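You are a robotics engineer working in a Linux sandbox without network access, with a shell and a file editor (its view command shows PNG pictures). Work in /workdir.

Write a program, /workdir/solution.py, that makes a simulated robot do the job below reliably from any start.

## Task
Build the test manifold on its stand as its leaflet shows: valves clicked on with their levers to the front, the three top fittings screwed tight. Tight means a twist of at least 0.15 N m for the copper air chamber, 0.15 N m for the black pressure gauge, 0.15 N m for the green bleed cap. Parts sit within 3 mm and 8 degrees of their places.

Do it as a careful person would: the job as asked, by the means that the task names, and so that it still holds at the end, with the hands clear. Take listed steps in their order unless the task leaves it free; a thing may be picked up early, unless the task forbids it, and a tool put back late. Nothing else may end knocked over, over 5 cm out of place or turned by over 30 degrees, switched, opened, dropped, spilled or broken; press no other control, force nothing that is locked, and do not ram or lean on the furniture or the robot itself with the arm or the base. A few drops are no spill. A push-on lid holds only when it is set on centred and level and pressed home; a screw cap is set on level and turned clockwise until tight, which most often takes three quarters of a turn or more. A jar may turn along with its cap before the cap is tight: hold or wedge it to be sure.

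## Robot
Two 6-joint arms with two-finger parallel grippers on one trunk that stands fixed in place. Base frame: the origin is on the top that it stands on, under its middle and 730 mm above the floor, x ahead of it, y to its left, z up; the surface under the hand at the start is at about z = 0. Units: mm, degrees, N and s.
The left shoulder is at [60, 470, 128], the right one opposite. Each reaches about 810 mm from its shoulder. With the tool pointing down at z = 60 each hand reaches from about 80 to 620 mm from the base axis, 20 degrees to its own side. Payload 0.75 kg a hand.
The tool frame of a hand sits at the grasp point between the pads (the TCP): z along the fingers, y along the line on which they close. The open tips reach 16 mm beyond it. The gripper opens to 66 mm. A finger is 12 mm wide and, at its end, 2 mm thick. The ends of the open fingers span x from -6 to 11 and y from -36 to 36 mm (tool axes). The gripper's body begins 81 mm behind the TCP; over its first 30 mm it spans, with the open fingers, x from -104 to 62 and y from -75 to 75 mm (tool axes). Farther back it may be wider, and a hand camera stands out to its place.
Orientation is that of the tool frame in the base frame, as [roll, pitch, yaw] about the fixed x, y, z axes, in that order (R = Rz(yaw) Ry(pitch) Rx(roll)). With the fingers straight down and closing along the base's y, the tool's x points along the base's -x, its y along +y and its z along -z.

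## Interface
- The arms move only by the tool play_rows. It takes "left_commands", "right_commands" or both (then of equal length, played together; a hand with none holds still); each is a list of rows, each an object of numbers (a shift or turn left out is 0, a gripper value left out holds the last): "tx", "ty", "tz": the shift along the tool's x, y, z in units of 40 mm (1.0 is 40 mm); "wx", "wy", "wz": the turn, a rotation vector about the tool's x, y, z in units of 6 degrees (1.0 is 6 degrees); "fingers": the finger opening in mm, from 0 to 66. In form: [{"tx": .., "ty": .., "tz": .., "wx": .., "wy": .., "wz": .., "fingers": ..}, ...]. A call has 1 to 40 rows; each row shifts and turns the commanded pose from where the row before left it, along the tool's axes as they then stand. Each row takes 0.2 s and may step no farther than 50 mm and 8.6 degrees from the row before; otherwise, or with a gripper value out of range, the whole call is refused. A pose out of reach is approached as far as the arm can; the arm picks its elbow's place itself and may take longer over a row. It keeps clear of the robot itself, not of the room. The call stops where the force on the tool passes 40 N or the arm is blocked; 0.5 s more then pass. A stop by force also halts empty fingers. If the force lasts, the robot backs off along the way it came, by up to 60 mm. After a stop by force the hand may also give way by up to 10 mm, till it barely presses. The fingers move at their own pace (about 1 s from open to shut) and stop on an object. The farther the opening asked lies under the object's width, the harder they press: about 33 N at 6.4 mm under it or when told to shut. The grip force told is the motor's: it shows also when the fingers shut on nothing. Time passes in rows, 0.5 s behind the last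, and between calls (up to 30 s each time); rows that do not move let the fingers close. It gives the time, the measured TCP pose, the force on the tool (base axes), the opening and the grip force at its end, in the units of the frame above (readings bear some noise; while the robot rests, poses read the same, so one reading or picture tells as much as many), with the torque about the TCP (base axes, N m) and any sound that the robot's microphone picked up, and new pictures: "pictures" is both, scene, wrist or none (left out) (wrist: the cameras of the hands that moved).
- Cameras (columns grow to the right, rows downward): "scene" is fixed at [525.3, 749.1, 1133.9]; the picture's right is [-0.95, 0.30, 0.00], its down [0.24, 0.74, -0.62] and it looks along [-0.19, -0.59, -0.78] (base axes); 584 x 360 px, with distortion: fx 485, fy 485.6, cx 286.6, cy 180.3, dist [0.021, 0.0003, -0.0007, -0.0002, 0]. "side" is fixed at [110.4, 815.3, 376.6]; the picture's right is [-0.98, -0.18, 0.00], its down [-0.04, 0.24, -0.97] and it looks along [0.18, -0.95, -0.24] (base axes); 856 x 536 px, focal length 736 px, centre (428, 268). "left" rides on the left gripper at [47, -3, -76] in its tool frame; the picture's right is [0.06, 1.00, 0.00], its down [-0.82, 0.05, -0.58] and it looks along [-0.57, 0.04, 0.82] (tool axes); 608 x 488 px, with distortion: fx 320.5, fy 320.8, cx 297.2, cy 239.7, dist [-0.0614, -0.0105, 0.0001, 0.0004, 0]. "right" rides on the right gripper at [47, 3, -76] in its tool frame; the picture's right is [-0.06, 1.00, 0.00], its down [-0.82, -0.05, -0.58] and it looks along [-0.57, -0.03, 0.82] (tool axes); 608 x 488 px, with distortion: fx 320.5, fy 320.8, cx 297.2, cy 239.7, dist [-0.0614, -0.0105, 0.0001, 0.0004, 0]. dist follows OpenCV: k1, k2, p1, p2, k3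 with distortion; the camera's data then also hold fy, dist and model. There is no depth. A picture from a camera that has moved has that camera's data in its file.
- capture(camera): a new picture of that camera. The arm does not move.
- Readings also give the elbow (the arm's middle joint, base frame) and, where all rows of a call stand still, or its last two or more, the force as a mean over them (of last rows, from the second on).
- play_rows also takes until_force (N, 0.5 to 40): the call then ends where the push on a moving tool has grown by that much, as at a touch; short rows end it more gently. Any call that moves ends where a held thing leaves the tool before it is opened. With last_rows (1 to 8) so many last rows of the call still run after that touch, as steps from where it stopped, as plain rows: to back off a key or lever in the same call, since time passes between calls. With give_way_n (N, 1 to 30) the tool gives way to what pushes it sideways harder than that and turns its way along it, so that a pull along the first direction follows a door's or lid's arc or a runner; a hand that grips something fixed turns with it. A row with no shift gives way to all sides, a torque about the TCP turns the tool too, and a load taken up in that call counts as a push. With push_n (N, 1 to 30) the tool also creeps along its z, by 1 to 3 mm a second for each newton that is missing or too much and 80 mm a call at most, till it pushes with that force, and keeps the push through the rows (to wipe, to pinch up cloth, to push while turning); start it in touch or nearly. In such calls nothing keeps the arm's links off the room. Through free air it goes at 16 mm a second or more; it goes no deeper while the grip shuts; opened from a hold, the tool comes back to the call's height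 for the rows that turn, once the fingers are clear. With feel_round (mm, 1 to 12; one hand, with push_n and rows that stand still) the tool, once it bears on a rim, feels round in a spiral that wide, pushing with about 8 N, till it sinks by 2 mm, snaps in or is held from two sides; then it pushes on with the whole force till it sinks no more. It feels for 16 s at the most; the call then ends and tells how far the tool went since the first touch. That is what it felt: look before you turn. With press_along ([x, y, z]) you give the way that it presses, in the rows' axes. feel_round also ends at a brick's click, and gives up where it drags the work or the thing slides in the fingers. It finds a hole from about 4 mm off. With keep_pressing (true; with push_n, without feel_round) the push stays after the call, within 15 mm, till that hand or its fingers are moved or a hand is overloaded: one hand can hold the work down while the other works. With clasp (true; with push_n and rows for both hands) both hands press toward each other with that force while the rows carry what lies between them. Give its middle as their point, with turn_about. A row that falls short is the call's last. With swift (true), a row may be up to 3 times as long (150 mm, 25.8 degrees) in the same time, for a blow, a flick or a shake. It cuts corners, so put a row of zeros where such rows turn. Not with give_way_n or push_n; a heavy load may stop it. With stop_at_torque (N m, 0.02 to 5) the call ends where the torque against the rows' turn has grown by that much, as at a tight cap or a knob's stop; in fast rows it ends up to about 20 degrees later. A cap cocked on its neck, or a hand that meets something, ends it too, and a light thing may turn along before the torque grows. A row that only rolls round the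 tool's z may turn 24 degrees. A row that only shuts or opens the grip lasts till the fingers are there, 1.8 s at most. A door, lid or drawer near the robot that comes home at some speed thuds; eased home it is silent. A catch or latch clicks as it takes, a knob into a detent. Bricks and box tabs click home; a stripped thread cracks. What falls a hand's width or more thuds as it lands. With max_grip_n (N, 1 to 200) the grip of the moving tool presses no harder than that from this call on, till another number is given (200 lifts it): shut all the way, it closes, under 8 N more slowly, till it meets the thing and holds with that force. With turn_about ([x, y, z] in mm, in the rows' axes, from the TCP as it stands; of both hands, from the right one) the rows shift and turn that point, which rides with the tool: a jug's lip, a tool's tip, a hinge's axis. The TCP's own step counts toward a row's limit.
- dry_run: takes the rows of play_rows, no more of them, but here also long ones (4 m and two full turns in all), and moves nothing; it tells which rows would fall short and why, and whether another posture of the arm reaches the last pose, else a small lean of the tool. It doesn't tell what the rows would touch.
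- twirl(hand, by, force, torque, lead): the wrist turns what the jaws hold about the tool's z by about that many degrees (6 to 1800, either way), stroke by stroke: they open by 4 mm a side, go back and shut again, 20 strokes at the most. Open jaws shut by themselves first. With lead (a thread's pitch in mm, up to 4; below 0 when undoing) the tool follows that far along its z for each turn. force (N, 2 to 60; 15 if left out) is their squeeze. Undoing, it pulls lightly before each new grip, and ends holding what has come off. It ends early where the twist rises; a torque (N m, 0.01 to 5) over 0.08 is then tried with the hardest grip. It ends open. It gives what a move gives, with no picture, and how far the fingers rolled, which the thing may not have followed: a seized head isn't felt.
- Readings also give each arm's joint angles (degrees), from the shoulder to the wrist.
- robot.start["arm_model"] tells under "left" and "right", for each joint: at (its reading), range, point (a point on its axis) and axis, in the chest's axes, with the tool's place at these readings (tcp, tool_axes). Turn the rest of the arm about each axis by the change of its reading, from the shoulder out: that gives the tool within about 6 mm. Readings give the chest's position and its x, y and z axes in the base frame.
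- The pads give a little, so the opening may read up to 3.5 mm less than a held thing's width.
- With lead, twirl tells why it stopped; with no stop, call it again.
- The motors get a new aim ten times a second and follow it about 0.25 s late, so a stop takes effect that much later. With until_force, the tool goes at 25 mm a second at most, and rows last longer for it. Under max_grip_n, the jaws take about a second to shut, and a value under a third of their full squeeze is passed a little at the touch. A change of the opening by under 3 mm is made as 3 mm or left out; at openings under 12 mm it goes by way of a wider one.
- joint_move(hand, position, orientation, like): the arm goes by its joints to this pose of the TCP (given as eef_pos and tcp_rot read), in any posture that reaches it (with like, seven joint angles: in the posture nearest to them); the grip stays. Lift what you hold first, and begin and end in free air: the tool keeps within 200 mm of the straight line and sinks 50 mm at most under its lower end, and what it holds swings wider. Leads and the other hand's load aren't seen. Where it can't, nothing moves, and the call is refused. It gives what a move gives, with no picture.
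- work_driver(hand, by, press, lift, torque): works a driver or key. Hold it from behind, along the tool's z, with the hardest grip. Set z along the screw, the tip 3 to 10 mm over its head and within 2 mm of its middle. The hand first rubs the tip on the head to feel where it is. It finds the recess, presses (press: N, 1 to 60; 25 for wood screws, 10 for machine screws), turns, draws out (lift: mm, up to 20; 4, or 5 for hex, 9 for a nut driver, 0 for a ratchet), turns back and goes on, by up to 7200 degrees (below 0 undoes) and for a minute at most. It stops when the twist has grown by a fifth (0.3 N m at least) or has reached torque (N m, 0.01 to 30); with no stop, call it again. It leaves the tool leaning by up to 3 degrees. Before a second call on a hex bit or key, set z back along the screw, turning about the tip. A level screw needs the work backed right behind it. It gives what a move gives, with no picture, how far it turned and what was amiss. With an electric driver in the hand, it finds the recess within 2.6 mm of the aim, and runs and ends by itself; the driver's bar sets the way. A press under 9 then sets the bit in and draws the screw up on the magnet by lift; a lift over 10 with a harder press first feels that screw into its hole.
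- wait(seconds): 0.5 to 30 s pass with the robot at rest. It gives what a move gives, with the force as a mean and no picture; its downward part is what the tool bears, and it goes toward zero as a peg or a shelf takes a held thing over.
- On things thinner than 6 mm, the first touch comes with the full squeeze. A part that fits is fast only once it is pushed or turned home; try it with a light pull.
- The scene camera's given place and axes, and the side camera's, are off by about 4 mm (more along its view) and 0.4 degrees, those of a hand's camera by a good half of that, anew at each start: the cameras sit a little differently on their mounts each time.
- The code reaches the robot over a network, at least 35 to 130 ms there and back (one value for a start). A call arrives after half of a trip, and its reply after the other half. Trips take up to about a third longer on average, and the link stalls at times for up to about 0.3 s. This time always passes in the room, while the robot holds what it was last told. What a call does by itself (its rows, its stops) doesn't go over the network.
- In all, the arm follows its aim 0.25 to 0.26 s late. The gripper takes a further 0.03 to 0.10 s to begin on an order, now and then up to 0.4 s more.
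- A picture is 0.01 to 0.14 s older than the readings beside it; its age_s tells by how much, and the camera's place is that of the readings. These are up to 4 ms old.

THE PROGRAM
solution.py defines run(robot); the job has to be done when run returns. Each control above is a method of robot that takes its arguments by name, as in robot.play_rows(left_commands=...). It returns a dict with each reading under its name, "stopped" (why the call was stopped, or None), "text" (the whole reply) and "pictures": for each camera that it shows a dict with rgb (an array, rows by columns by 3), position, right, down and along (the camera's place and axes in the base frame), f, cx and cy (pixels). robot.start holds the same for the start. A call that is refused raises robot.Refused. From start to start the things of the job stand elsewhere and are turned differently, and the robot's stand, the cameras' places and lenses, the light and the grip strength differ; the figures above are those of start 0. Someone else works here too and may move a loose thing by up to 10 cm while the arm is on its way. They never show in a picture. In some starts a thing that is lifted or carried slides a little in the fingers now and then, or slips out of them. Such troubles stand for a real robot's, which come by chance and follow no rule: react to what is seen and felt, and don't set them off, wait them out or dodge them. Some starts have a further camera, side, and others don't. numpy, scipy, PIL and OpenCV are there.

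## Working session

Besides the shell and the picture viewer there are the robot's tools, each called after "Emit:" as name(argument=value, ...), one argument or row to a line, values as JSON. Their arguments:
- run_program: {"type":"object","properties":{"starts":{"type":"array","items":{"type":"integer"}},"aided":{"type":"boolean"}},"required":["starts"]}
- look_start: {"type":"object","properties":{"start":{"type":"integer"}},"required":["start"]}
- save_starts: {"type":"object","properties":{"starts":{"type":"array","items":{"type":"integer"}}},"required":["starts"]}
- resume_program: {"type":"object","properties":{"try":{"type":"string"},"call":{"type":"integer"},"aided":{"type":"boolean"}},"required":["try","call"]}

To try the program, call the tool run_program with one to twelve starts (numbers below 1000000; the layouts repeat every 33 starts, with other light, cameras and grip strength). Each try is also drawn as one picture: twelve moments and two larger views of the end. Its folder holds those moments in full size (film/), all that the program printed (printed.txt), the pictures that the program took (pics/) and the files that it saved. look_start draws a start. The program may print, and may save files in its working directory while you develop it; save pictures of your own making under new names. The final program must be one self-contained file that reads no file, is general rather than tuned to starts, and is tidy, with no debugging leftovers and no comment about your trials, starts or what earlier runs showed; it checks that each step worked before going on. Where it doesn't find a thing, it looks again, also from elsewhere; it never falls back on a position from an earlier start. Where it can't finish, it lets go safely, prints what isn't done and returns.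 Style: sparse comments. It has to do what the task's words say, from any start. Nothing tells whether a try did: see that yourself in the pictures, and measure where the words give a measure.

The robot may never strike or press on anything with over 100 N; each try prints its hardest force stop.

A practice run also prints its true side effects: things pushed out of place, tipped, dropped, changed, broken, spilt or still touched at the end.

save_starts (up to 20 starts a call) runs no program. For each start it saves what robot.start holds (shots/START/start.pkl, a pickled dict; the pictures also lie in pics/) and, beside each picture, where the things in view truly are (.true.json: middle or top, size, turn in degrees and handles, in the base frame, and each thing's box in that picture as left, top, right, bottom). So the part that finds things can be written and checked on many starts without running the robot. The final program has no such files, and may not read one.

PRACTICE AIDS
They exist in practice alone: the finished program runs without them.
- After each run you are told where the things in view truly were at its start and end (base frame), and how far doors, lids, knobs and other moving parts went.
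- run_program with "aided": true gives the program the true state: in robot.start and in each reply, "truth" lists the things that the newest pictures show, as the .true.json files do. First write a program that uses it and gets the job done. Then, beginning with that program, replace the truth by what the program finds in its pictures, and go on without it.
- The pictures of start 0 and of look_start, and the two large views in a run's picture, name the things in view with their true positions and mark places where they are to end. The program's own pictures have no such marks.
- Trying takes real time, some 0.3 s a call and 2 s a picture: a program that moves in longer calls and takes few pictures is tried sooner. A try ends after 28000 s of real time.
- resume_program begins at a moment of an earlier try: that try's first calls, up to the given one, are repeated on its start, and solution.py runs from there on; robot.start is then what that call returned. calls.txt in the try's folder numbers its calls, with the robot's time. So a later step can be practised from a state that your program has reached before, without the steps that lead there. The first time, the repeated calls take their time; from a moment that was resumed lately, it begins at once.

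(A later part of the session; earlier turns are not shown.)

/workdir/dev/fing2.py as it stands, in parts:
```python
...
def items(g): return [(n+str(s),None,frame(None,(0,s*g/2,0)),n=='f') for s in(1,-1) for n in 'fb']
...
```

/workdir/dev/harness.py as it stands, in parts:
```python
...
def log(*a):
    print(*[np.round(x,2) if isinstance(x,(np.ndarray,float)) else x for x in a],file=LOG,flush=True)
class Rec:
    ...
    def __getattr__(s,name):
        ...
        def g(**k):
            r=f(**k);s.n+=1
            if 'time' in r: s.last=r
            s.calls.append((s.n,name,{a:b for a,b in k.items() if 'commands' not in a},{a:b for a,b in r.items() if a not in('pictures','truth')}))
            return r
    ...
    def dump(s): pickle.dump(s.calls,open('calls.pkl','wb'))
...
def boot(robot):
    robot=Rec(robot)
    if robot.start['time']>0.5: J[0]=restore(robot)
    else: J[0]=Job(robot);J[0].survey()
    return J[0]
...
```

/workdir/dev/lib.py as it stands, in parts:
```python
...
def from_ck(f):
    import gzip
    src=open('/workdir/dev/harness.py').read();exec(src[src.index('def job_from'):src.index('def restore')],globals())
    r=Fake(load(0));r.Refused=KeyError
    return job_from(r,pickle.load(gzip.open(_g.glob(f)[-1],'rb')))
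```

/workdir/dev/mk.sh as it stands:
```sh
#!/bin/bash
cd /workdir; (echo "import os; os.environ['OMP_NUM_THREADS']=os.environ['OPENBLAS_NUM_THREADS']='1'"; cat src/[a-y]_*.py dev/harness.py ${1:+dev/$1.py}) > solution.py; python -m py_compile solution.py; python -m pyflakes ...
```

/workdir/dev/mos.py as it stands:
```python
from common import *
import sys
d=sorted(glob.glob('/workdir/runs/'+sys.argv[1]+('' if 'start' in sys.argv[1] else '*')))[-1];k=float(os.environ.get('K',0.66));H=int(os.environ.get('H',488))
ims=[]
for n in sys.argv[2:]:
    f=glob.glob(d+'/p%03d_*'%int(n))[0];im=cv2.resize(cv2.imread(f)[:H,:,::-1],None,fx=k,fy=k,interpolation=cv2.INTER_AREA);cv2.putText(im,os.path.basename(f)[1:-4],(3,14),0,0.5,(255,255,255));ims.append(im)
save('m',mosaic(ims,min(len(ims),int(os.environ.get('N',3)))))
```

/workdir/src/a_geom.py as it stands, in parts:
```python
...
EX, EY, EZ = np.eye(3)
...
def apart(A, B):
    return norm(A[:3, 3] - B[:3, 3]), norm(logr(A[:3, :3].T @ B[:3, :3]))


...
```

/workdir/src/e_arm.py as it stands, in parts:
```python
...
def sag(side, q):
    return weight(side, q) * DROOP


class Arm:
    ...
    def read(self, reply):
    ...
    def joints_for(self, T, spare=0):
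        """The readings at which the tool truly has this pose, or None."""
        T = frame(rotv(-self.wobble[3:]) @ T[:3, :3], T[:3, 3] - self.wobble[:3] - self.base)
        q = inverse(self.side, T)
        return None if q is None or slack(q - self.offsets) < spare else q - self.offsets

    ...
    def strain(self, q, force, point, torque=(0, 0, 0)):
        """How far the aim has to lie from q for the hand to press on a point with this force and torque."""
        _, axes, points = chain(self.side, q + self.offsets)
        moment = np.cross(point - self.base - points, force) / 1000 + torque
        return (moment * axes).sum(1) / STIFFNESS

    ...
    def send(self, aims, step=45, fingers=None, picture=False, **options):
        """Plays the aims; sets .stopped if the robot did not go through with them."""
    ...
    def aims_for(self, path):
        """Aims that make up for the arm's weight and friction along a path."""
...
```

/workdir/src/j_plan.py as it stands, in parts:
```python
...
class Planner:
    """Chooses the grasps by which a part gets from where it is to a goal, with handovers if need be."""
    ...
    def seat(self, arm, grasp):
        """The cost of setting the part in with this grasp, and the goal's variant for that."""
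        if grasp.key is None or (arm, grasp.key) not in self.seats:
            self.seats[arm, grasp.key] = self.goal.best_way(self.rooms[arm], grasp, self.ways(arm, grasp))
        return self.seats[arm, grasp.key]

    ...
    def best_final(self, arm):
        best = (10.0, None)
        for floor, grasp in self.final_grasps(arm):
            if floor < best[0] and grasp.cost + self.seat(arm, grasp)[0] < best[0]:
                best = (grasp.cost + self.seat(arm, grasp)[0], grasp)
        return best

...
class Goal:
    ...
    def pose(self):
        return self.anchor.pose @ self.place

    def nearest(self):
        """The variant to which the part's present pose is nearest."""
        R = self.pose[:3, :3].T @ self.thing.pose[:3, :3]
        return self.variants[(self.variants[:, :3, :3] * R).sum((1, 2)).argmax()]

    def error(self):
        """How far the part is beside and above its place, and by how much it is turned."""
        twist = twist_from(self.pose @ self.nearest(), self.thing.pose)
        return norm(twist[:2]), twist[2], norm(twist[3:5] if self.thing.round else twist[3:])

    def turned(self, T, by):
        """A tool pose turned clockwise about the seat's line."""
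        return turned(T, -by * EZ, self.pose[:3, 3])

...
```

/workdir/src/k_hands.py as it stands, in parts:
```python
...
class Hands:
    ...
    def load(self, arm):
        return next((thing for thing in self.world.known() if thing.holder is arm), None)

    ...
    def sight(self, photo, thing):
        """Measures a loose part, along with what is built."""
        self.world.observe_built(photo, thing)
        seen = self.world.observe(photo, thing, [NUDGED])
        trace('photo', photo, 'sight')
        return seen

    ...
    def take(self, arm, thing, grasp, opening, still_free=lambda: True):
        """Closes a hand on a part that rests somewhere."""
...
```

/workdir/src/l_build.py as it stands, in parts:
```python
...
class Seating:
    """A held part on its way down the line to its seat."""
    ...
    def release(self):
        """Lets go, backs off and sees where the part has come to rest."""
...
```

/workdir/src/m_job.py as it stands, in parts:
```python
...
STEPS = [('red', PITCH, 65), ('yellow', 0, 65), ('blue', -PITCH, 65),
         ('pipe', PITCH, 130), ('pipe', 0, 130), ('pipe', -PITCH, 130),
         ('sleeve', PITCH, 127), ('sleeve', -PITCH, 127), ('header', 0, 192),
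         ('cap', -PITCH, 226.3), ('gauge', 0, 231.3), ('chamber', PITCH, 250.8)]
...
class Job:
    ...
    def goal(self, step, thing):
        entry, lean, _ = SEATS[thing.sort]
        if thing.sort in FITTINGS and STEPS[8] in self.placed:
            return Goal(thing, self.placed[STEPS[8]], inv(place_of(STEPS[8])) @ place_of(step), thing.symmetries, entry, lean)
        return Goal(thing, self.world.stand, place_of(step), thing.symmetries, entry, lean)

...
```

```bash
cd /workdir; grep -v '^  push' runs/029_start2/log.txt | cut -c1-200 | sed -n '14,62p'; grep -h "error \(red\|yellow\|blue\)" runs/029_start{0,1,3,5,6,7,8,9,13}/log.txt | awk '{printf "%s %s %s %s; ", $2,$3,$4,$5}'
```

```text
checkpoint survey 36 69.7 real 370 cpu 69
  spot header [ 128. -196.   32.] 88.55
  pick header 0.0 right (12.8, 0, -90, 0, 0)
  photo 1 sight call 39 sleeve1 0.99/35/0.5 blue 0.77/42/0.5 chamber 0.76/43/0.5 sleeve2 0.81/21/1.1 blue 0.95/95/0.4 stand 0.88/152/1.1 header 0.69/136/1.1
  grip header 25.6 26.7 33.0
  photo 2 load call 49 header 0.66/125/1.4
  onward 0.0 None [ 1.79 -0.06 11.11] [ 0.06 -0.03 -1.  ]
  photo 3 load call 51 header 0.52/129/1.4
  photo 4 sight call 60 header 0.88/123/1.7
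  spot chamber [ 416.  -460.    13.5] 95.29
  pick chamber 0.4 right (13.1, 16, -90, 0)
  photo 5 sight call 62 chamber 0.89/93/2.0
  grip chamber 26.2 25.7 32.9
  photo 6 load call 72 chamber 0.86/90/0.4
  onward 0.06 None [-10.14   0.02  17.94] [ 1. -0. -0.]
  photo 7 load call 74 chamber 0.86/88/0.7
  photo 8 sight call 82 chamber 0.85/100/1.6
  pick red 1.24 left (13.3, -25, 90, 0, 7)
  photo 9 sight call 85 red 0.84/122/1.4
  grip red 26.6 24.8 33.2
  photo 10 load call 92 red 0.89/118/1.1
  onward 1.07 (13.3, 25, 0, 0, 14) [ -1.31   6.53 -27.13] [ 0.25 -0.97 -0.  ]
  photo 11 load call 94 red 0.86/118/0.8
  photo 12 load call 96 red 0.85/114/1.1
  photo 13 load call 99 red 0.89/124/1.0
  grip red 26.6 25.6 32.8
  photo 14 load call 107 red 0.91/132/1.0
  photo 15 load call 108 red 0.80/108/1.1
  onward 0.0 None [-1.75 -1.18 34.05] [-0.01  0.01 -1.  ]
checkpoint hover 110 267.8 real 589 cpu 91
  peck (0, 0)
  photo 16 load call 113 stand 0.75/186/1.6 red 0.94/106/0.4
  photo 17 load call 123 stand 0.77/180/1.3 red 0.96/101/1.2
  entered 7.2 [-0.54 -0.04]
  reply right 292.0 heard: snap
  photo 18 sight call 132 stand 0.71/198/1.2 red 0.88/117/2.5
  error red 0.49 0.91 6.94
  photo 19 sight call 134 stand 0.82/304/1.3 red 0.89/118/0.9
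  error red 0.56 1.08 7.3
TROUBLE Trouble('the red is not in its place') call 134 ['install', 'inspect']
checkpoint trouble 134 301.9 real 627 cpu 92
  photo 20 sight call 138 stand 0.74/161/1.4 red 0.89/114/0.4
  grip red 26.6 25.4 33.3
  photo 21 sight call 152 stand 0.74/188/0.9 red 0.87/114/2.1
  error red 0.39 1.09 6.04
  photo 22 sight call 154 stand 0.81/305/0.8 red 0.91/116/0.8
  error red 0.45 1.26 6.44
TROUBLE Trouble('the red is not in its place') call 154 ['install', 'inspect']
checkpoint trouble 154 339.1 real 656 cpu 93
red 0.54 1.72 0.58; yellow 0.6 1.95 0.4; blue 0.03 1.32 0.8; red 0.07 -0.02 0.53; yellow 0.18 -0.2 0.24; blue 0.66 0.04 1.39; red 0.92 1.72 0.66; yellow 0.64 1.76 0.3; blue 0.75 1.62 0.77; red 0.23 -0.44 0.85; yellow 0.29 -0.11 0.81; blue 0.81 0.35 1.2; red 0.26 -0.23 0.63; yellow 0.31 -0.11 0.66; blue 0.61 0.25 0.57; red 0.33 1.31 0.43; yellow 0.32 1.52 3.74; blue 1.53 1.86 1.81; red 0.39 -0.11 0.51; yellow 0.24 -0.09 3.17; blue 0.58 0.03 0.92; red 0.53 1.35 0.62; red 0.65 1.05 0.81; yellow 0.34 1.54 0.36; blue 0.35 1.31 0.77; red 0.29 -0.11 0.8; yellow 0.13 -0.17 1.19; blue 0.2 -0.25 0.79; red 0.3 -0.11 0.79; yellow 0.23 -0.2 1.13; blue 0.52 0.16 1.53; red 0.26 1.92 0.89; yellow 0.48 1.5 0.28; blue 0.57 0.94 0.29; red 0.05 0.04 1.57; yellow 0.35 -0.13 0.9; blue 0.18 -0.25 0.66; red 0.29 -0.07 1.79; yellow 0.29 -0.3 0.86; blue 0.35 -0.08 0.95; red 1.09 1.8 1.51; yellow 0.13 1.28 0.23; blue 0.49 0.86 0.61; red 0.65 0.31 1.69; yellow 0.7 -0.22 0.8; blue 0.32 -0.29 0.53; red 0.32 0.06 1.09; yellow 0.33 -0.27 0.49; blue 0.26 -0.23 0.25; red 0.81 1.73 0.4; yellow 0.32 1.35 0.78; blue 0.06 0.06 0.62; red 0.28 0.18 1.21; yellow 0.34 -0.18 1.66; blue 0.72 -0.01 1.42; red 0.28 0.06 1.4; yellow 0.52 -0.42 1.35; blue 0.41 -0.26 0.76; red 0.57 1.92 0.29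; yellow 0.49 1.64 0.42; blue 0.21 1.52 0.73; red 0.29 0.14 0.36; yellow 0.28 -0.05 0.93; blue 0.23 -0.18 1.93; red 0.22 -0.06 0.65; yellow 0.28 -0.26 0.64; blue 0.59 0.08 1.65; 
```

```bash
cd /workdir/dev; H=400 K=0.8 N=3 python mos.py 029_start2 14 16 17 18 19 20; cd ..; grep -A32 'checkpoint hover 110' runs/029_start2/log.txt | cut -c1-150;  python - <<'E'
import pickle
c=pickle.load(open('/workdir/runs/029_start2/calls.pkl','rb'))
for n,name,o,r in c:
    if 110<=n<=131 or 144<=n<=151: print(n,r['right_eef_pos'],r['right_tcp_rot'],r['right_ft_force'],r['right_ft_torque'],r['right_finger_gap'])
E
```

```text
checkpoint hover 110 267.8 real 589 cpu 91
  peck (0, 0)
  photo 16 load call 113 stand 0.75/186/1.6 red 0.94/106/0.4
  push 0 31.41 [0.25 1.31] [-0.01 -0.01] [0.4 1.6 0.2]
  push 0.0 28.77 [-0.47 -0.1 ] [ 0. -0.] [-0.59 -0.25 -0.05]
  push 0.0 26.86 [0.03 0.17] [ 0. -0.] [ 0.28  1.37 -0.22]
  push 0.0 26.17 [ 0.83 -0.83] [-0.  0.] [-0.48 -0.18 -0.02]
  push 1.5 21.07 [-0.73 -2.26] [0.01 0.01] [-1.08 -2.57  0.1 ]
  push 0 20.31 [ 0.97 -0.63] [-0.    0.01] [ 0.22  0.16 -0.2 ]
  push 0 18.38 [0.5  0.84] [ 0. -0.] [1.32 1.42 0.04]
  push 0.75 12.38 [0.19 0.54] [ 0. -0.] [1.92 3.24 0.91]
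  push 0 6.94 [0.86 1.73] [-0.   -0.01] [1.75 3.71 4.88]
  photo 17 load call 123 stand 0.77/180/1.3 red 0.96/101/1.2
  entered 7.2 [-0.54 -0.04]
  push 0 5.14 [0.42 0.53] [ 0.   -0.01] [ 0.63  1.91 10.09]
  push 0 5.04 [0.42 0.45] [-0.01 -0.01] [0.54 1.08 6.75]
  push 4 5.04 [0.42 0.45] [-0.01 -0.01] [ 0.35  0.07 11.08]
  push 8 4.25 [0.22 0.09] [-0.01 -0.  ] [-0.32  0.1  13.22]
  reply right 292.0 heard: snap
  push 12 -0.05 [-0.05 -0.59] [0.   0.01] [ 0.35 -0.1  13.81]
  photo 18 sight call 132 stand 0.71/198/1.2 red 0.88/117/2.5
  error red 0.49 0.91 6.94
  photo 19 sight call 134 stand 0.82/304/1.3 red 0.89/118/0.9
  error red 0.56 1.08 7.3
TROUBLE Trouble('the red is not in its place') call 134 ['install', 'inspect']
checkpoint trouble 134 301.9 real 627 cpu 92
  photo 20 sight call 138 stand 0.74/161/1.4 red 0.89/114/0.4
  grip red 26.6 25.4 33.3
  push 0 1.15 [0.6  0.45] [-0. -0.] [-0.15 -1.65  5.11]
  push 4 1.04 [0.7  0.53] [-0.01 -0.  ] [ 1.31  0.82 11.7 ]
  photo 21 sight call 152 stand 0.74/188/0.9 red 0.87/114/2.1
  error red 0.39 1.09 6.04
  photo 22 sight call 154 stand 0.81/305/0.8 red 0.91/116/0.8
110 [308.6, -5.5, 143.7] [-179.8, 0.9, -145.6] [0.0, 0.1, -0.2] [-0.02, 0.0, -0.01] 25.6
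111 [308.7, -5.4, 143.8] [-179.9, 0.9, -145.7] [1.0, 0.3, 0.2] [-0.06, -0.03, 0.08] 25.6
112 [308.8, -4.9, 132.4] [179.9, 1.3, -146.1] [0.3, 1.6, 0.4] [-0.05, -0.04, -0.08] 25.6
113 [308.8, -4.9, 132.4] [179.8, 1.3, -146.1] [1.3, 1.5, -0.1] [-0.04, -0.01, -0.01] 25.6
114 [309.3, -4.5, 130.6] [179.8, 1.5, -146.1] [0.4, 1.0, 0.5] [-0.02, 0.02, -0.02] 25.6
115 [309.2, -5.5, 127.9] [179.8, 0.9, -145.6] [0.3, 1.0, 0.7] [-0.05, -0.01, -0.03] 25.6
116 [309.6, -5.3, 126.0] [179.8, 1.0, -145.6] [-0.8, 1.7, -1.1] [-0.05, 0.0, -0.01] 25.6
117 [310.2, -6.0, 125.3] [-179.9, 1.0, -145.8] [-0.8, 0.5, 0.2] [0.01, 0.02, 0.02] 25.6
118 [309.3, -6.7, 120.1] [-179.7, 0.2, -145.8] [-1.3, -1.1, -0.5] [-0.05, 0.0, 0.02] 25.6
119 [310.5, -5.4, 119.4] [-179.7, 0.7, -146.1] [0.1, -1.4, 0.1] [0.0, 0.0, -0.02] 25.6
120 [310.2, -4.4, 117.5] [179.9, 0.8, -146.1] [0.9, 1.3, -0.5] [0.02, -0.02, -0.01] 25.6
121 [309.9, -4.7, 111.5] [179.9, 0.8, -146.1] [2.3, 3.6, 2.3] [-0.05, 0.0, 0.0] 25.5
122 [310.4, -3.9, 106.1] [179.7, 1.1, -146.1] [1.6, 3.5, 5.0] [-0.06, -0.01, -0.03] 25.4
123 [310.4, -4.0, 106.1] [179.7, 1.1, -146.1] [2.3, 3.2, 4.9] [-0.06, 0.0, 0.02] 25.4
124 [309.6, -5.6, 104.3] [179.0, 3.3, -147.1] [-0.4, 2.4, 10.3] [-0.18, 0.17, 0.05] 24.5
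125 [309.1, -5.4, 104.2] [179.4, 3.5, -147.3] [-0.3, 1.3, 7.8] [-0.04, 0.1, 0.04] 24.5
126 [309.1, -5.4, 104.2] [179.4, 3.5, -147.3] [1.6, 0.2, 11.3] [-0.08, 0.05, 0.08] 24.5
127 [309.0, -5.7, 103.4] [179.4, 3.4, -147.5] [-0.2, -0.5, 13.5] [0.08, -0.07, 0.02] 24.5
128 [309.4, -5.4, 99.0] [179.8, 2.5, -147.6] [0.2, 0.9, 14.3] [0.23, 0.03, 0.07] 24.5
129 [309.5, -5.5, 99.1] [179.8, 2.5, -147.6] [-0.1, -1.6, -0.3] [-0.08, -0.09, -0.02] 24.5
130 [309.4, -5.3, 99.3] [179.7, 2.5, -147.6] [-0.3, -0.4, -1.3] [0.0, -0.04, -0.01] 38.5
131 [308.7, -5.1, 156.9] [179.4, 2.8, -147.5] [1.5, 2.1, -0.8] [0.0, -0.01, -0.04] 38.5
144 [308.5, -4.8, 100.6] [179.4, 1.3, -140.0] [-1.4, -0.8, -1.8] [-0.01, -0.03, 0.03] 38.5
145 [309.3, -4.7, 100.6] [179.5, 1.6, -140.0] [0.9, 2.2, -0.1] [-0.04, 0.08, 0.03] 25.4
146 [309.3, -4.7, 100.6] [179.5, 1.6, -140.0] [1.0, 2.2, 0.6] [-0.02, 0.04, 0.01] 25.4
147 [310.5, -4.7, 100.6] [179.3, 1.7, -147.0] [-0.8, -1.7, 6.1] [-0.06, -0.01, 0.16] 24.6
148 [310.5, -4.7, 100.5] [179.3, 1.8, -147.6] [1.1, 0.9, 11.5] [-0.11, 0.13, 0.18] 24.5
149 [310.5, -4.7, 100.6] [179.4, 1.7, -147.6] [1.9, 1.8, 0.9] [-0.04, 0.18, 0.0] 24.5
150 [311.6, -4.1, 100.4] [179.4, 2.0, -147.6] [2.3, 1.8, 0.1] [-0.05, 0.01, 0.0] 38.5
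151 [310.5, -6.1, 158.0] [179.2, 2.4, -147.7] [-2.0, -2.7, -1.0] [0.01, 0.0, 0.03] 38.5
```

View /workdir/v/m.png

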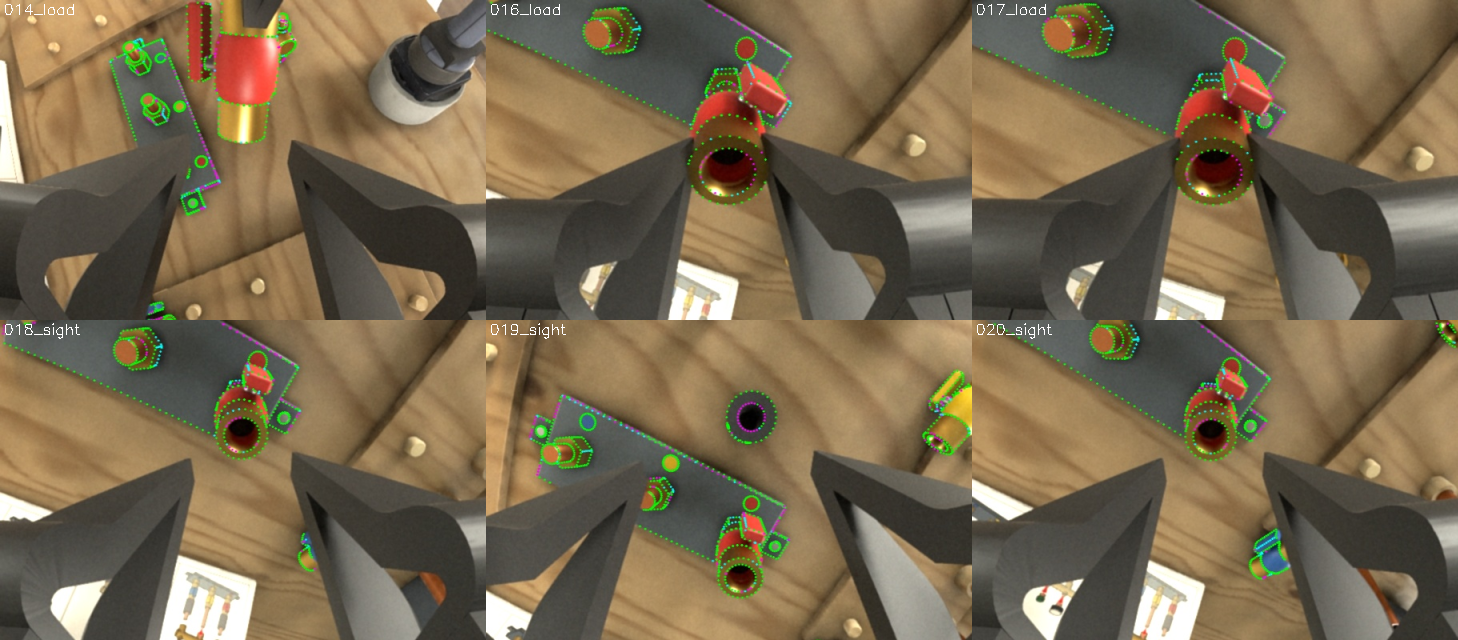

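```bash
cd /workdir; python - <<'E'
import re
p='/workdir/dev/harness.py';s=open(p).read()
s=s.replace("s.calls.append((s.n,name,{a:b for a,b in k.items() if 'commands' not in a},","s.calls.append((s.n,name,k,")
open(p,'w').write(s)
E
cat > dev/exp_twist.py <<'E'

def run(robot):
    job=boot(robot);w=job.world;h=job.hands;t=w.things['red'];goal=job.goal(STEPS[0],t)
    pl=Planner(w,goal);arm=w.right
    gs=[g for g in pl.grasps if g.flat]
    g=min(gs,key=lambda g:g.cost+pl.seat(arm,g)[0]);log('lever grasp',g.key,pl.seat(arm,g)[0])
    h.take(arm,t,g,g.opening)
    T0=arm.pose
    for a in [0,1,2,3,4,5,6,7,8]:
        q=arm.joints_for(goal.turned(T0,a));arm.send(arm.aims_for([q])*4)
        log('twist',a,apart(T0,arm.pose),arm.torque,arm.force,arm.gap)
    s=Seating(h,goal,goal.nearest());ph=s.release();h.sight(ph,t);log('err',goal.error())
    g=pl.best_final(arm)[1];h.take(arm,t,g,g.opening);s=Seating(h,goal,goal.nearest());q=arm.q;z=arm.pose[2,3]
    for F in range(0,36,3):
        arm.send([q+sag('right',q)+arm.strain(q,F*EZ,t.pose[:3,3])]*4,step=5);log('pull',F,arm.pose[2,3]-z,arm.force,arm.gap)
        if arm.pose[2,3]-z>6:break
    ph=s.release();h.sight(ph,t);log('err',goal.error())
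    w.robot.dump()
E
dev/mk.sh exp_twist
```

```text
(no output)
```

Emit:
resume_program(
  try="029_start2",
  call=134,
)

```text
start 2: the program ran to its end; ended at 379 s after 43 calls; force stops 0; side effects: none; picture: runs/030_start2/film.png
truly, at the start (base frame, mm): copper pipe middle [360.0, 228.0, 62.0], turned -90.0 degrees; copper pipe middle [304.0, 228.0, 62.0], turned -90.0 degrees; copper pipe middle [248.0, 229.0, 62.0], turned -90.0 degrees; foam pipe sleeve middle [181.0, 288.0, 27.0], turned -119.0 degrees; foam pipe sleeve middle [221.0, -46.0, 27.0], turned -141.0 degrees; brass header middle [349.0, -214.0, 44.0], turned 178.0 degrees; red shut-off valve middle [237.0, 123.0, 26.0], turned -67.0 degrees; yellow shut-off valve middle [128.0, 105.0, 22.0], turned -99.0 degrees; blue shut-off valve middle [408.0, 145.0, 20.0], turned -44.0 degrees; copper air chamber middle [445.0, -98.0, 14.0], turned 30.0 degrees; black pressure gauge middle [282.0, -455.0, 19.0], turned -151.0 degrees; green bleed cap middle [198.0, -448.0, 14.0], turned 63.0 degrees; owners label middle [420.0, 385.0, 75.0], turned -90.0 degrees; label feeder middle [446.0, 385.0, 38.0], turned -90.0 degrees; blue touch-up pot middle [305.0, 375.0, 24.0], turned -90.0 degrees; green touch-up pot middle [305.0, 465.0, 24.0], turned -90.0 degrees
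truly, at the end (base frame, mm): copper pipe middle [360.0, 228.0, 62.0], turned -90.0 degrees; copper pipe middle [304.0, 228.0, 62.0], turned -90.0 degrees; copper pipe middle [248.0, 229.0, 62.0], turned -90.0 degrees; foam pipe sleeve middle [181.0, 288.0, 27.0], turned -119.0 degrees; foam pipe sleeve middle [221.0, -46.0, 27.0], turned -141.0 degrees; brass header middle [132.0, -195.0, 32.0], turned -90.0 degrees; red shut-off valve middle [177.0, 46.0, 14.0], turned 165.0 degrees; yellow shut-off valve middle [128.0, 105.0, 22.0], turned -99.0 degrees; blue shut-off valve middle [408.0, 145.0, 20.0], turned -44.0 degrees; copper air chamber middle [417.0, -462.0, 14.0], turned 90.0 degrees; black pressure gauge middle [282.0, -455.0, 19.0], turned -151.0 degrees; green bleed cap middle [198.0, -448.0, 14.0], turned 63.0 degrees; red key box middle [210.0, 375.0, 15.0], turned -87.0 degrees; blue touch-up pot middle [305.0, 375.0, 24.0], turned -90.0 degrees; pipe peg board middle [245.0, 189.0, 15.0], turned -90.0 degrees; owners label middle [420.0, 385.0, 75.0], turned -90.0 degrees
```

```bash
cd /workdir; cut -c1-170 runs/030_start2/log.txt
```

```text
restored (np.float64(0.0), '/workdir/runs/029_start2/ck_trouble_134.pkl')
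lever grasp (22.3, 0, 0, 0, 1) 0.7
  photo 1 sight call 136 stand 0.62/60/1.0 red 0.91/128/0.9
  grip red 44.6 44.1 32.5
twist 0 (0.0, 0.0) [-0.07  0.01  0.01] [ 0.43 -0.11 -0.16] 44.1
twist 1 (0.09961955897744915, 0.600369251733788) [0.   0.06 0.11] [-0.7  -2.27  0.06] 44.1
twist 2 (0.2237375209360452, 1.9024592641417415) [0.   0.04 0.12] [-1.1  -2.38  0.14] 44.1
twist 3 (0.3163574372098698, 2.6021908858549505) [-0.17  0.08  0.11] [-0.91 -2.46  0.76] 44.1
twist 4 (0.8290956636037291, 3.8049887385340915) [-0.2   0.1   0.15] [-1.17 -2.9   1.29] 44.1
twist 5 (0.9089651164438938, 5.1031459268565245) [-0.05  0.14  0.14] [ 2.18  3.88 -1.12] 44.1
twist 6 (0.9029935745737777, 5.708193585512877) [ 0.03 -0.01  0.16] [ 2.63  4.97 -1.32] 44.1
twist 7 (1.1163750158599473, 6.704156489670643) [ 0.06 -0.06  0.09] [-1.78 -4.26 -0.13] 44.1
twist 8 (1.2144377309675871, 7.704754645374601) [-0.07  0.04  0.17] [-1.64 -2.44 -0.21] 44.1
  photo 2 sight call 156 stand 0.64/63/0.7 red 0.92/128/0.2
err (0.27700024266524537, np.float64(0.690818633484426), 0.9305825620011184)
  photo 3 sight call 158 stand 0.70/217/1.1 red 0.88/115/0.7
  grip red 26.6 25.4 33.0
pull 0 0.0 [-1.21 -1.95 -0.05] 25.4
pull 3 0.1 [-1.83 -2.57 -3.83] 25.4
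pull 6 0.1 [ 0.13 -0.04 -2.85] 25.3
pull 9 0.2 [-0.64 -0.7  -6.62] 25.3
pull 12 0.3 [-0.75 -0.67 -9.12] 25.3
pull 15 1.48 [-0.72 -1.27 -6.8 ] 24.8
pull 18 1.68 [ -0.56  -1.16 -12.19] 24.6
pull 21 2.48 [ -0.6   -1.36 -13.55] 24.5
pull 24 3.78 [ -0.98  -2.02 -16.02] 24.5
pull 27 4.58 [ -1.72  -2.64 -17.04] 24.5
  reply right 372.4 heard: pop
pull 30 32.38 [-0.43 -0.67 -7.4 ] 24.5
  photo 4 sight call 177 stand 0.84/171/1.1 red 0.02/120/0.5
err (10.451512757716657, np.float64(33.290057214506575), 4.639395110581017)
```

```bash
cd /workdir; ls runs/029_start13 | grep -v '^ck_\|^p[0-9]'; cat runs/029_start13/printed.txt | head; for s in 13 9; do echo == $s; awk '/checkpoint step8/{f=1} f' runs/029_start$s/log.txt | grep -E 'error|TROUBLE|checkpoint step' | cut -c1-100 | tr '\n' ';' ; echo; done; awk '/checkpoint step9/{f=1} f' runs/029_start13/log.txt | grep -E '^  turn|checkpoint step' | head -50 | cut -c1-120
```

```text
calls.pkl
calls.txt
film
film.png
log.txt
pics
printed.txt
solution.py
== 13
checkpoint step8 554 1116.6 real 1684 cpu 129;  error red 0.29 0.14 0.36;  error yellow 0.28 -0.05 0.93;  error blue 0.23 -0.18 1.93;  error pipe 1 0.33 0.28 0.19;  error pipe 2 0.41 -0.0 0.8;  error pipe 3 1.43 0.08 0.82;  error sleeve 1 0.7 0.27 0.37;  error sleeve 2 0.68 -0.05 0.17;  error header 1.54 1.62 4.62;checkpoint step9 654 1269.0 real 1954 cpu 140;  error cap 0.57 1.16 0.43;checkpoint step10 717 1423.8 real 2216 cpu 143;  error gauge 1.21 0.87 1.5;checkpoint step11 806 1652.4 real 2620 cpu 151;TROUBLE Trouble('the right hand met something') call 816 ['install', 'fetch', 'take', 'settle'];  error chamber 2.88 3.98 0.24;checkpoint step12 948 1948.8 real 3115 cpu 160;  error red 0.22 -0.06 0.65;  error yellow 0.28 -0.26 0.64;  error blue 0.59 0.08 1.65;  error pipe 1 0.23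 0.35 0.48;  error pipe 2 0.52 0.07 1.22;  error pipe 3 1.05 0.16 0.76;  error sleeve 1 0.32 -0.13 0.33;  error sleeve 2 2.24 -0.06 1.14;  error header 1.67 -0.21 0.86;  error cap 2.55 -0.89 0.85;  error gauge 2.29 -0.02 0.3;  error chamber 1.31 -0.15 0.52;
== 9
checkpoint step8 536 1026.9 real 1593 cpu 138;  error red 0.28 0.18 1.21;  error yellow 0.34 -0.18 1.66;  error blue 0.72 -0.01 1.42;  error pipe 1 0.95 -0.61 1.16;  error pipe 2 0.57 -0.12 0.46;  error pipe 3 1.9 -0.19 0.87;  error sleeve 1 1.16 0.12 0.19;  error sleeve 2 1.45 -0.15 0.93;  error header 2.08 1.26 0.76;checkpoint step9 601 1134.4 real 1776 cpu 147;  error cap 0.2 0.52 0.73;checkpoint step10 653 1267.7 real 2017 cpu 150;  error gauge 0.37 0.51 0.24;checkpoint step11 723 1426.1 real 2276 cpu 153;TROUBLE Trouble('out of reach') call 758 ['install', 'enter', 'lift', 'slide'];  error chamber 1.95 4.62 0.54;  error chamber 5.41 3.98 0.28;TROUBLE Trouble('the chamber is not in its place') call 825 ['install', 'inspect'];TROUBLE Trouble('the right hand met something') call 834 ['install', 'fetch', 'take', 'settle'];  error chamber 1.63 2.32 1.05;checkpoint step12 861 1728.4 real 2782 cpu 170;  error red 0.28 0.06 1.4;  error yellow 0.52 -0.42 1.35;  error blue 0.41 -0.26 0.76;  error pipe 1 0.97 -0.37 1.09;  error pipe 2 0.15 -0.03 1.16;  error pipe 3 1.48 -0.09 0.74;  error sleeve 1 0.57 -0.18 0.41;  error sleeve 2 1.42 -0.46 0.67;  error header 0.96 -0.46 0.82;  error cap 1.9 -1.11 0.62;  error gauge 1.11 -0.2 0.3;  error chamber 0.45 -0.11 0.16;
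checkpoint step9 654 1269.0 real 1954 cpu 140
  turn True 170 170.0 0.01 [ 0.09 -0.01  0.08] [2.2  1.42 3.53]
  turn False -170 170.0 -0.1 [-0.07  0.   -0.03] [3.01 3.31 1.79]
  turn True 170 510.0 -0.03 [0.1  0.03 0.05] [3.11 2.16 3.65]
  turn False -170 510.0 -0.09 [ 0.    0.01 -0.02] [3.16 3.   1.86]
  turn True 170 850.0 -0.04 [ 0.06 -0.01  0.03] [3.11 1.88 3.18]
  turn False -170 850.0 -0.11 [-0.01 -0.04 -0.04] [2.13 2.46 0.79]
  turn True 42.54 1062.54 -0.21 [ 0.26 -0.15 -0.16] [-2.2 -2.7  0.3]
  turn True 46.54 1066.54 0.12 [0.42 0.09 0.15] [2.22 2.35 2.15]
  turn True 50.54 1070.54 0.14 [0.22 0.1  0.19] [2.7  2.05 1.97]
  turn True 54.54 1074.54 0.16 [0.04 0.12 0.23] [1.53 1.79 1.43]
  turn True 58.54 1078.54 0.2 [-0.12  0.07  0.28] [2.11 2.89 3.13]
  turn True 62.54 1082.54 0.26 [-0.05  0.14  0.34] [1.88 2.69 3.04]
checkpoint step10 717 1423.8 real 2216 cpu 143
  turn True 60 60.0 0.03 [0.03 0.   0.1 ] [-0.91 -1.05 -2.21]
  turn False -280 60.0 -0.12 [-0.01  0.   -0.05] [-0.23  0.33 -1.12]
  turn True 60 400.0 -0.02 [ 0.07 -0.04  0.05] [ 0.47 -0.16 -0.4 ]
  turn False -280 400.0 -0.13 [ 0.01 -0.01 -0.06] [2.   2.75 1.41]
  turn True 60 740.0 -0.01 [0.08 0.   0.06] [ 0.19  0.1  -0.06]
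  turn False -280 740.0 -0.14 [-0.03  0.   -0.07] [3.53 4.85 2.63]
  turn True 55.21 1075.21 -0.12 [-0.2   0.09 -0.05] [1.2 3.1 1.8]
  turn False -280 1075.21 -0.14 [ 0.01 -0.04 -0.07] [1.38 2.01 0.49]
  turn True -276 1079.21 0.18 [-0.17 -0.04  0.25] [2.72 3.08 4.91]
  turn True -272 1083.21 0.2 [-0.25 -0.06  0.27] [-0.2  -0.45  5.32]
  turn True -268 1087.21 0.22 [-0.18 -0.12  0.29] [-0.69 -1.15  4.87]
  turn True -264 1091.21 0.52 [-0.05 -0.08  0.59] [-2.86 -4.41  3.06]
checkpoint step11 806 1652.4 real 2620 cpu 151
  turn True 65 65.0 -0.09 [-0.09 -0.08  0.05] [-3.87  4.16 -0.24]
  turn False -40 65.0 -0.14 [-0.05  0.03 -0.09] [-1.84  5.7  -2.86]
  turn True 65 170.0 -0.04 [-0.01 -0.1   0.1 ] [-3.19  3.34  0.53]
  turn False -40 170.0 -0.16 [-0.03 -0.02 -0.1 ] [-2.49  5.68 -2.94]
  turn True 65 275.0 -0.01 [ 0.12 -0.08  0.09] [-3.08  3.4   1.13]
  turn False -40 275.0 -0.06 [-0.04  0.01  0.  ] [-1.9   5.68 -2.97]
  turn True 65 380.0 0.0 [ 0.03 -0.04  0.1 ] [-3.51  3.34  0.77]
  turn False -40 380.0 -0.12 [-0.05  0.01 -0.07] [-2.14  5.45 -2.79]
  turn True 65 485.0 -0.04 [-0.04 -0.09  0.1 ] [-3.27  3.31  0.04]
  turn False -40 485.0 -0.15 [ 0.01  0.04 -0.06] [-1.96  5.07 -2.89]
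  turn True 65 590.0 -0.11 [-0.12 -0.03  0.01] [-4.65  3.92  0.14]
  turn False -40 590.0 -0.12 [-0.03  0.03 -0.06] [-2.37  5.61 -3.31]
  turn True 65 695.0 0.02 [ 0.12 -0.05  0.1 ] [-4.56  3.22 -2.95]
  turn False -40 695.0 -0.12 [-0.04  0.03 -0.06] [-2.18  5.44 -2.87]
  turn True 65 800.0 0.04 [ 0.11 -0.04  0.12] [-4.25  3.5   0.5 ]
  turn False -40 800.0 -0.1 [-0.03  0.01 -0.04] [-2.2   5.89 -3.01]
  turn True 65 905.0 0.01 [ 0.04 -0.05  0.11] [-3.74  3.3   0.45]
  turn False -40 905.0 -0.17 [ 0.    0.01 -0.09] [-2.34  5.79 -3.05]
  turn True 65 1010.0 -0.09 [-0.13 -0.11  0.08] [-3.26  2.54 -0.43]
  turn False -40 1010.0 -0.12 [-0.01  0.01 -0.05] [-1.81  5.37 -3.01]
  turn True 18.15 1068.15 -0.24 [ 0.05  0.11 -0.2 ] [ 2.  -2.6  3.1]
  turn True 22.15 1072.15 0.04 [ 0.06 -0.08  0.18] [-0.65 -0.64  4.55]
  turn True 26.15 1076.15 0.11 [-0.1  -0.14  0.25] [-1.51  0.41  2.34]
```

```bash
cd /workdir; ls runs/029_start13/film runs/029_start13/pics | head -30; python -c "
import json;d=json.load(open('shots/0/pics/000_scene.true.json'));print(str(d)[:700])"
```

```text
runs/029_start13/film:
00_0s.png
01_51s.png
02_120s.png
03_195s.png
04_301s.png
05_486s.png
06_670s.png
07_926s.png
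08_1140s.png
09_1412s.png
10_1652s.png
11_1965s.png

runs/029_start13/pics:
000_left.json
000_left.png
000_right.json
000_right.png
000_scene.json
000_scene.png
000_side.json
000_side.png
002_right.json
002_right.png
005_right.json
005_right.png
007_right.json
007_right.png
010_right.json
{'time_s': 0.0, 'things': [{'name': 'copper pipe', 'centre': [498.0, 239.0, 62.0], 'size': [16.0, 16.0, 100.0], 'yaw': -81.0, 'tilt': 0, 'foot_top_z': [12.0, 112.0], 'box': [231, 283, 241, 305]}, {'name': 'copper pipe', 'centre': [443.0, 230.0, 62.0], 'size': [16.0, 16.0, 100.0], 'yaw': -81.0, 'tilt': 0, 'foot_top_z': [12.0, 112.0], 'box': [253, 274, 261, 295]}, {'name': 'copper pipe', 'centre': [388.0, 221.0, 62.0], 'size': [16.0, 16.0, 100.0], 'yaw': -81.0, 'tilt': 0, 'foot_top_z': [12.0, 112.0], 'box': [274, 264, 282, 286]}, {'name': 'foam pipe sleeve', 'centre': [174.0, 25.0, 27.0], 'size': [34.0, 34.0, 54.0], 'yaw': 79.0, 'tilt': 0, 'foot_top_z': [0.0, 54.0], 'box': [324, 192, 337, 212]
```

```bash
cd /workdir; grep -v '^  push' runs/029_start5/log.txt | cut -c1-200 | sed -n '1,45p'; cat dev/t13.py
```

```text
  mount left 0.99
  mount right 1.0
  leaflet 0.81958586 [ 520. -188.]
  best header 0.84/0.88 [ 162.84 -182.51   31.13] [0.   0.01 1.  ]
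  best red 0.87/0.52 [379.35  11.74  45.34] [-0.01  0.01  1.  ]
  best yellow 0.46/0.65 [278.69  18.94  23.4 ] [ 0.28  0.96 -0.04]
  best blue 0.73/0.62 [429.57  30.57  27.9 ] [ 0.85  0.52 -0.  ]
  best chamber 0.88/0.93 [ 373.06 -538.84   15.09] [-0.59  0.8  -0.01]
  best gauge 0.76/0.74 [ 491.63 -508.76   19.91] [0.   0.01 1.  ]
  best cap 0.91/0.91 [ 350.81 -556.42   14.62] [-0.01  0.03  1.  ]
  best sleeve 1 0.83/0.74 [306.87 -34.38  23.13] [-0.1   0.94  0.32]
  best sleeve 2 0.72/0.78 [105.02  -5.38  26.39] [ 0.   -0.01 -1.  ]
lost ['yellow'] stand [ 314.27 -189.56]
checkpoint survey 36 68.9 real 363 cpu 68
  pick red 0.36 right (13.3, 25, -15, 0, 14)
  photo 1 sight call 39 cap 0.94/11/0.4 sleeve1 0.74/54/0.2 sleeve2 1.00/14/0.8 red 0.89/112/1.4 blue 0.86/54/0.1 sleeve1 0.83/20/0.5 red 0.90/117/1.6
  grip red 26.6 25.5 33.0
  photo 2 load call 50 pipe3 0.88/60/1.7 red 0.94/109/2.1
  onward 0.25 None [-1.19 -0.37 33.82] [-0.22 -0.09 -0.97]
checkpoint hover 51 134.1 real 445 cpu 76
  peck (0, 0)
  photo 3 load call 54 stand 0.80/166/2.1 red 0.95/106/0.3
  photo 4 load call 64 stand 0.76/171/1.8 red 0.93/105/0.3
  entered 10.44 [-0.09  0.11]
  reply right 159.8 heard: snap
  photo 5 sight call 75 stand 0.79/182/1.5 red 0.94/121/0.5
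  error red 0.53 1.35 0.62
checkpoint step1 75 166.6 real 486 cpu 77
  best yellow 0.10/0.18 [234.83 375.38  19.4 ] [ 0.74 -0.67  0.04]
  photo 6 search call 82 stand 0.19/32/0.2
  photo 7 search call 82
  photo 8 search call 82
  best yellow 0.84/0.85 [278.88  20.21  26.48] [ 0.26  0.96 -0.  ]
  photo 9 search call 86 stand 0.93/156/1.0 stand 0.72/121/0.8 yellow 0.89/124/0.3 yellow 0.79/128/0.6
  photo 10 search call 86
  spot yellow [ 584. -556.   15.] 80.87
  spot sleeve 1 [ 440. -124.   16.] 84.98
  pick yellow 10.0 None None
TROUBLE Cramped('there is no way to take the yellow') call 86 ['install', 'fetch']
checkpoint trouble 86 195.8 real 530 cpu 95
  spot yellow [ 440. -172.   15.] 80.87
  spot sleeve 1 [ 440. -148.   16.] 84.98
  pick yellow 10.0 None None
TROUBLE Cramped('there is no way to take the yellow') call 88 ['install', 'fetch']
checkpoint trouble 88 213.8 real 555 cpu 109
from lib import *
import time,sys
# offline rehearsal of the plans from a survey checkpoint
def trace(what,*a):
    if 0: print('   spot',a[0],a[1].round())
for f in sys.argv[1:]:
    j=from_ck(f);w=j.world;t0=time.process_time();out=[]
    def put_aside(th,g=None):
        g=g or j.free_spot(th);c,arm,gr,op=Planner(w,g).pick;out.append('ASIDE %s %.1f %s'%(th.name,c,g.pose[:2,3].round()))
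        if arm is not None: th.local=g.pose@g.variants[0]
    j.put_aside=put_aside;j.locate=lambda t:None
    if w.lost(): print('LOST',[t.name for t in w.lost()])
    j.make_room()
    while j.left_to_do():
        step=j.left_to_do()[0]
        if all(t.local is None for t in w.things.values() if t.sort==step[0] and not t.seated): j.placed[step]=w.stand;continue
        th=j.choose(step);g=j.goal(step,th);c,arm,gr,op=j.prepare(g).pick
        out.append('%s %.1f%s'%(th.name[:3],c,'' if c<4 else ' '+str(gr and gr.key)))
        th.local=g.pose;th.seated=True;j.placed[step]=th
    print(f.split('/')[-2],'%.0fs'%(time.process_time()-t0),' | '.join(out))
```

```bash
cd /workdir/dev; H=420 K=1.0 N=3 python mos.py 029_start5 1 9 10; cp ../v/m.png ../v/m1.png; ls ../runs/029_start3/p1*search* ../runs/029_start3/p*sight* | tail -3; python - <<'E'
import cv2,numpy as np
a=cv2.imread('/workdir/v/m1.png');b=cv2.imread('/workdir/runs/029_start3/film.png');b=b[600:,:]
b=cv2.resize(b,(a.shape[1],int(b.shape[0]*a.shape[1]/b.shape[1])))
cv2.imwrite('/workdir/v/m.png',np.vstack([a,b]))
E
```

```text
../runs/029_start3/p110_sight.jpg
../runs/029_start3/p111_sight.jpg
../runs/029_start3/p118_sight.jpgls: cannot access '../runs/029_start3/p1*search*': No such file or directory
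```

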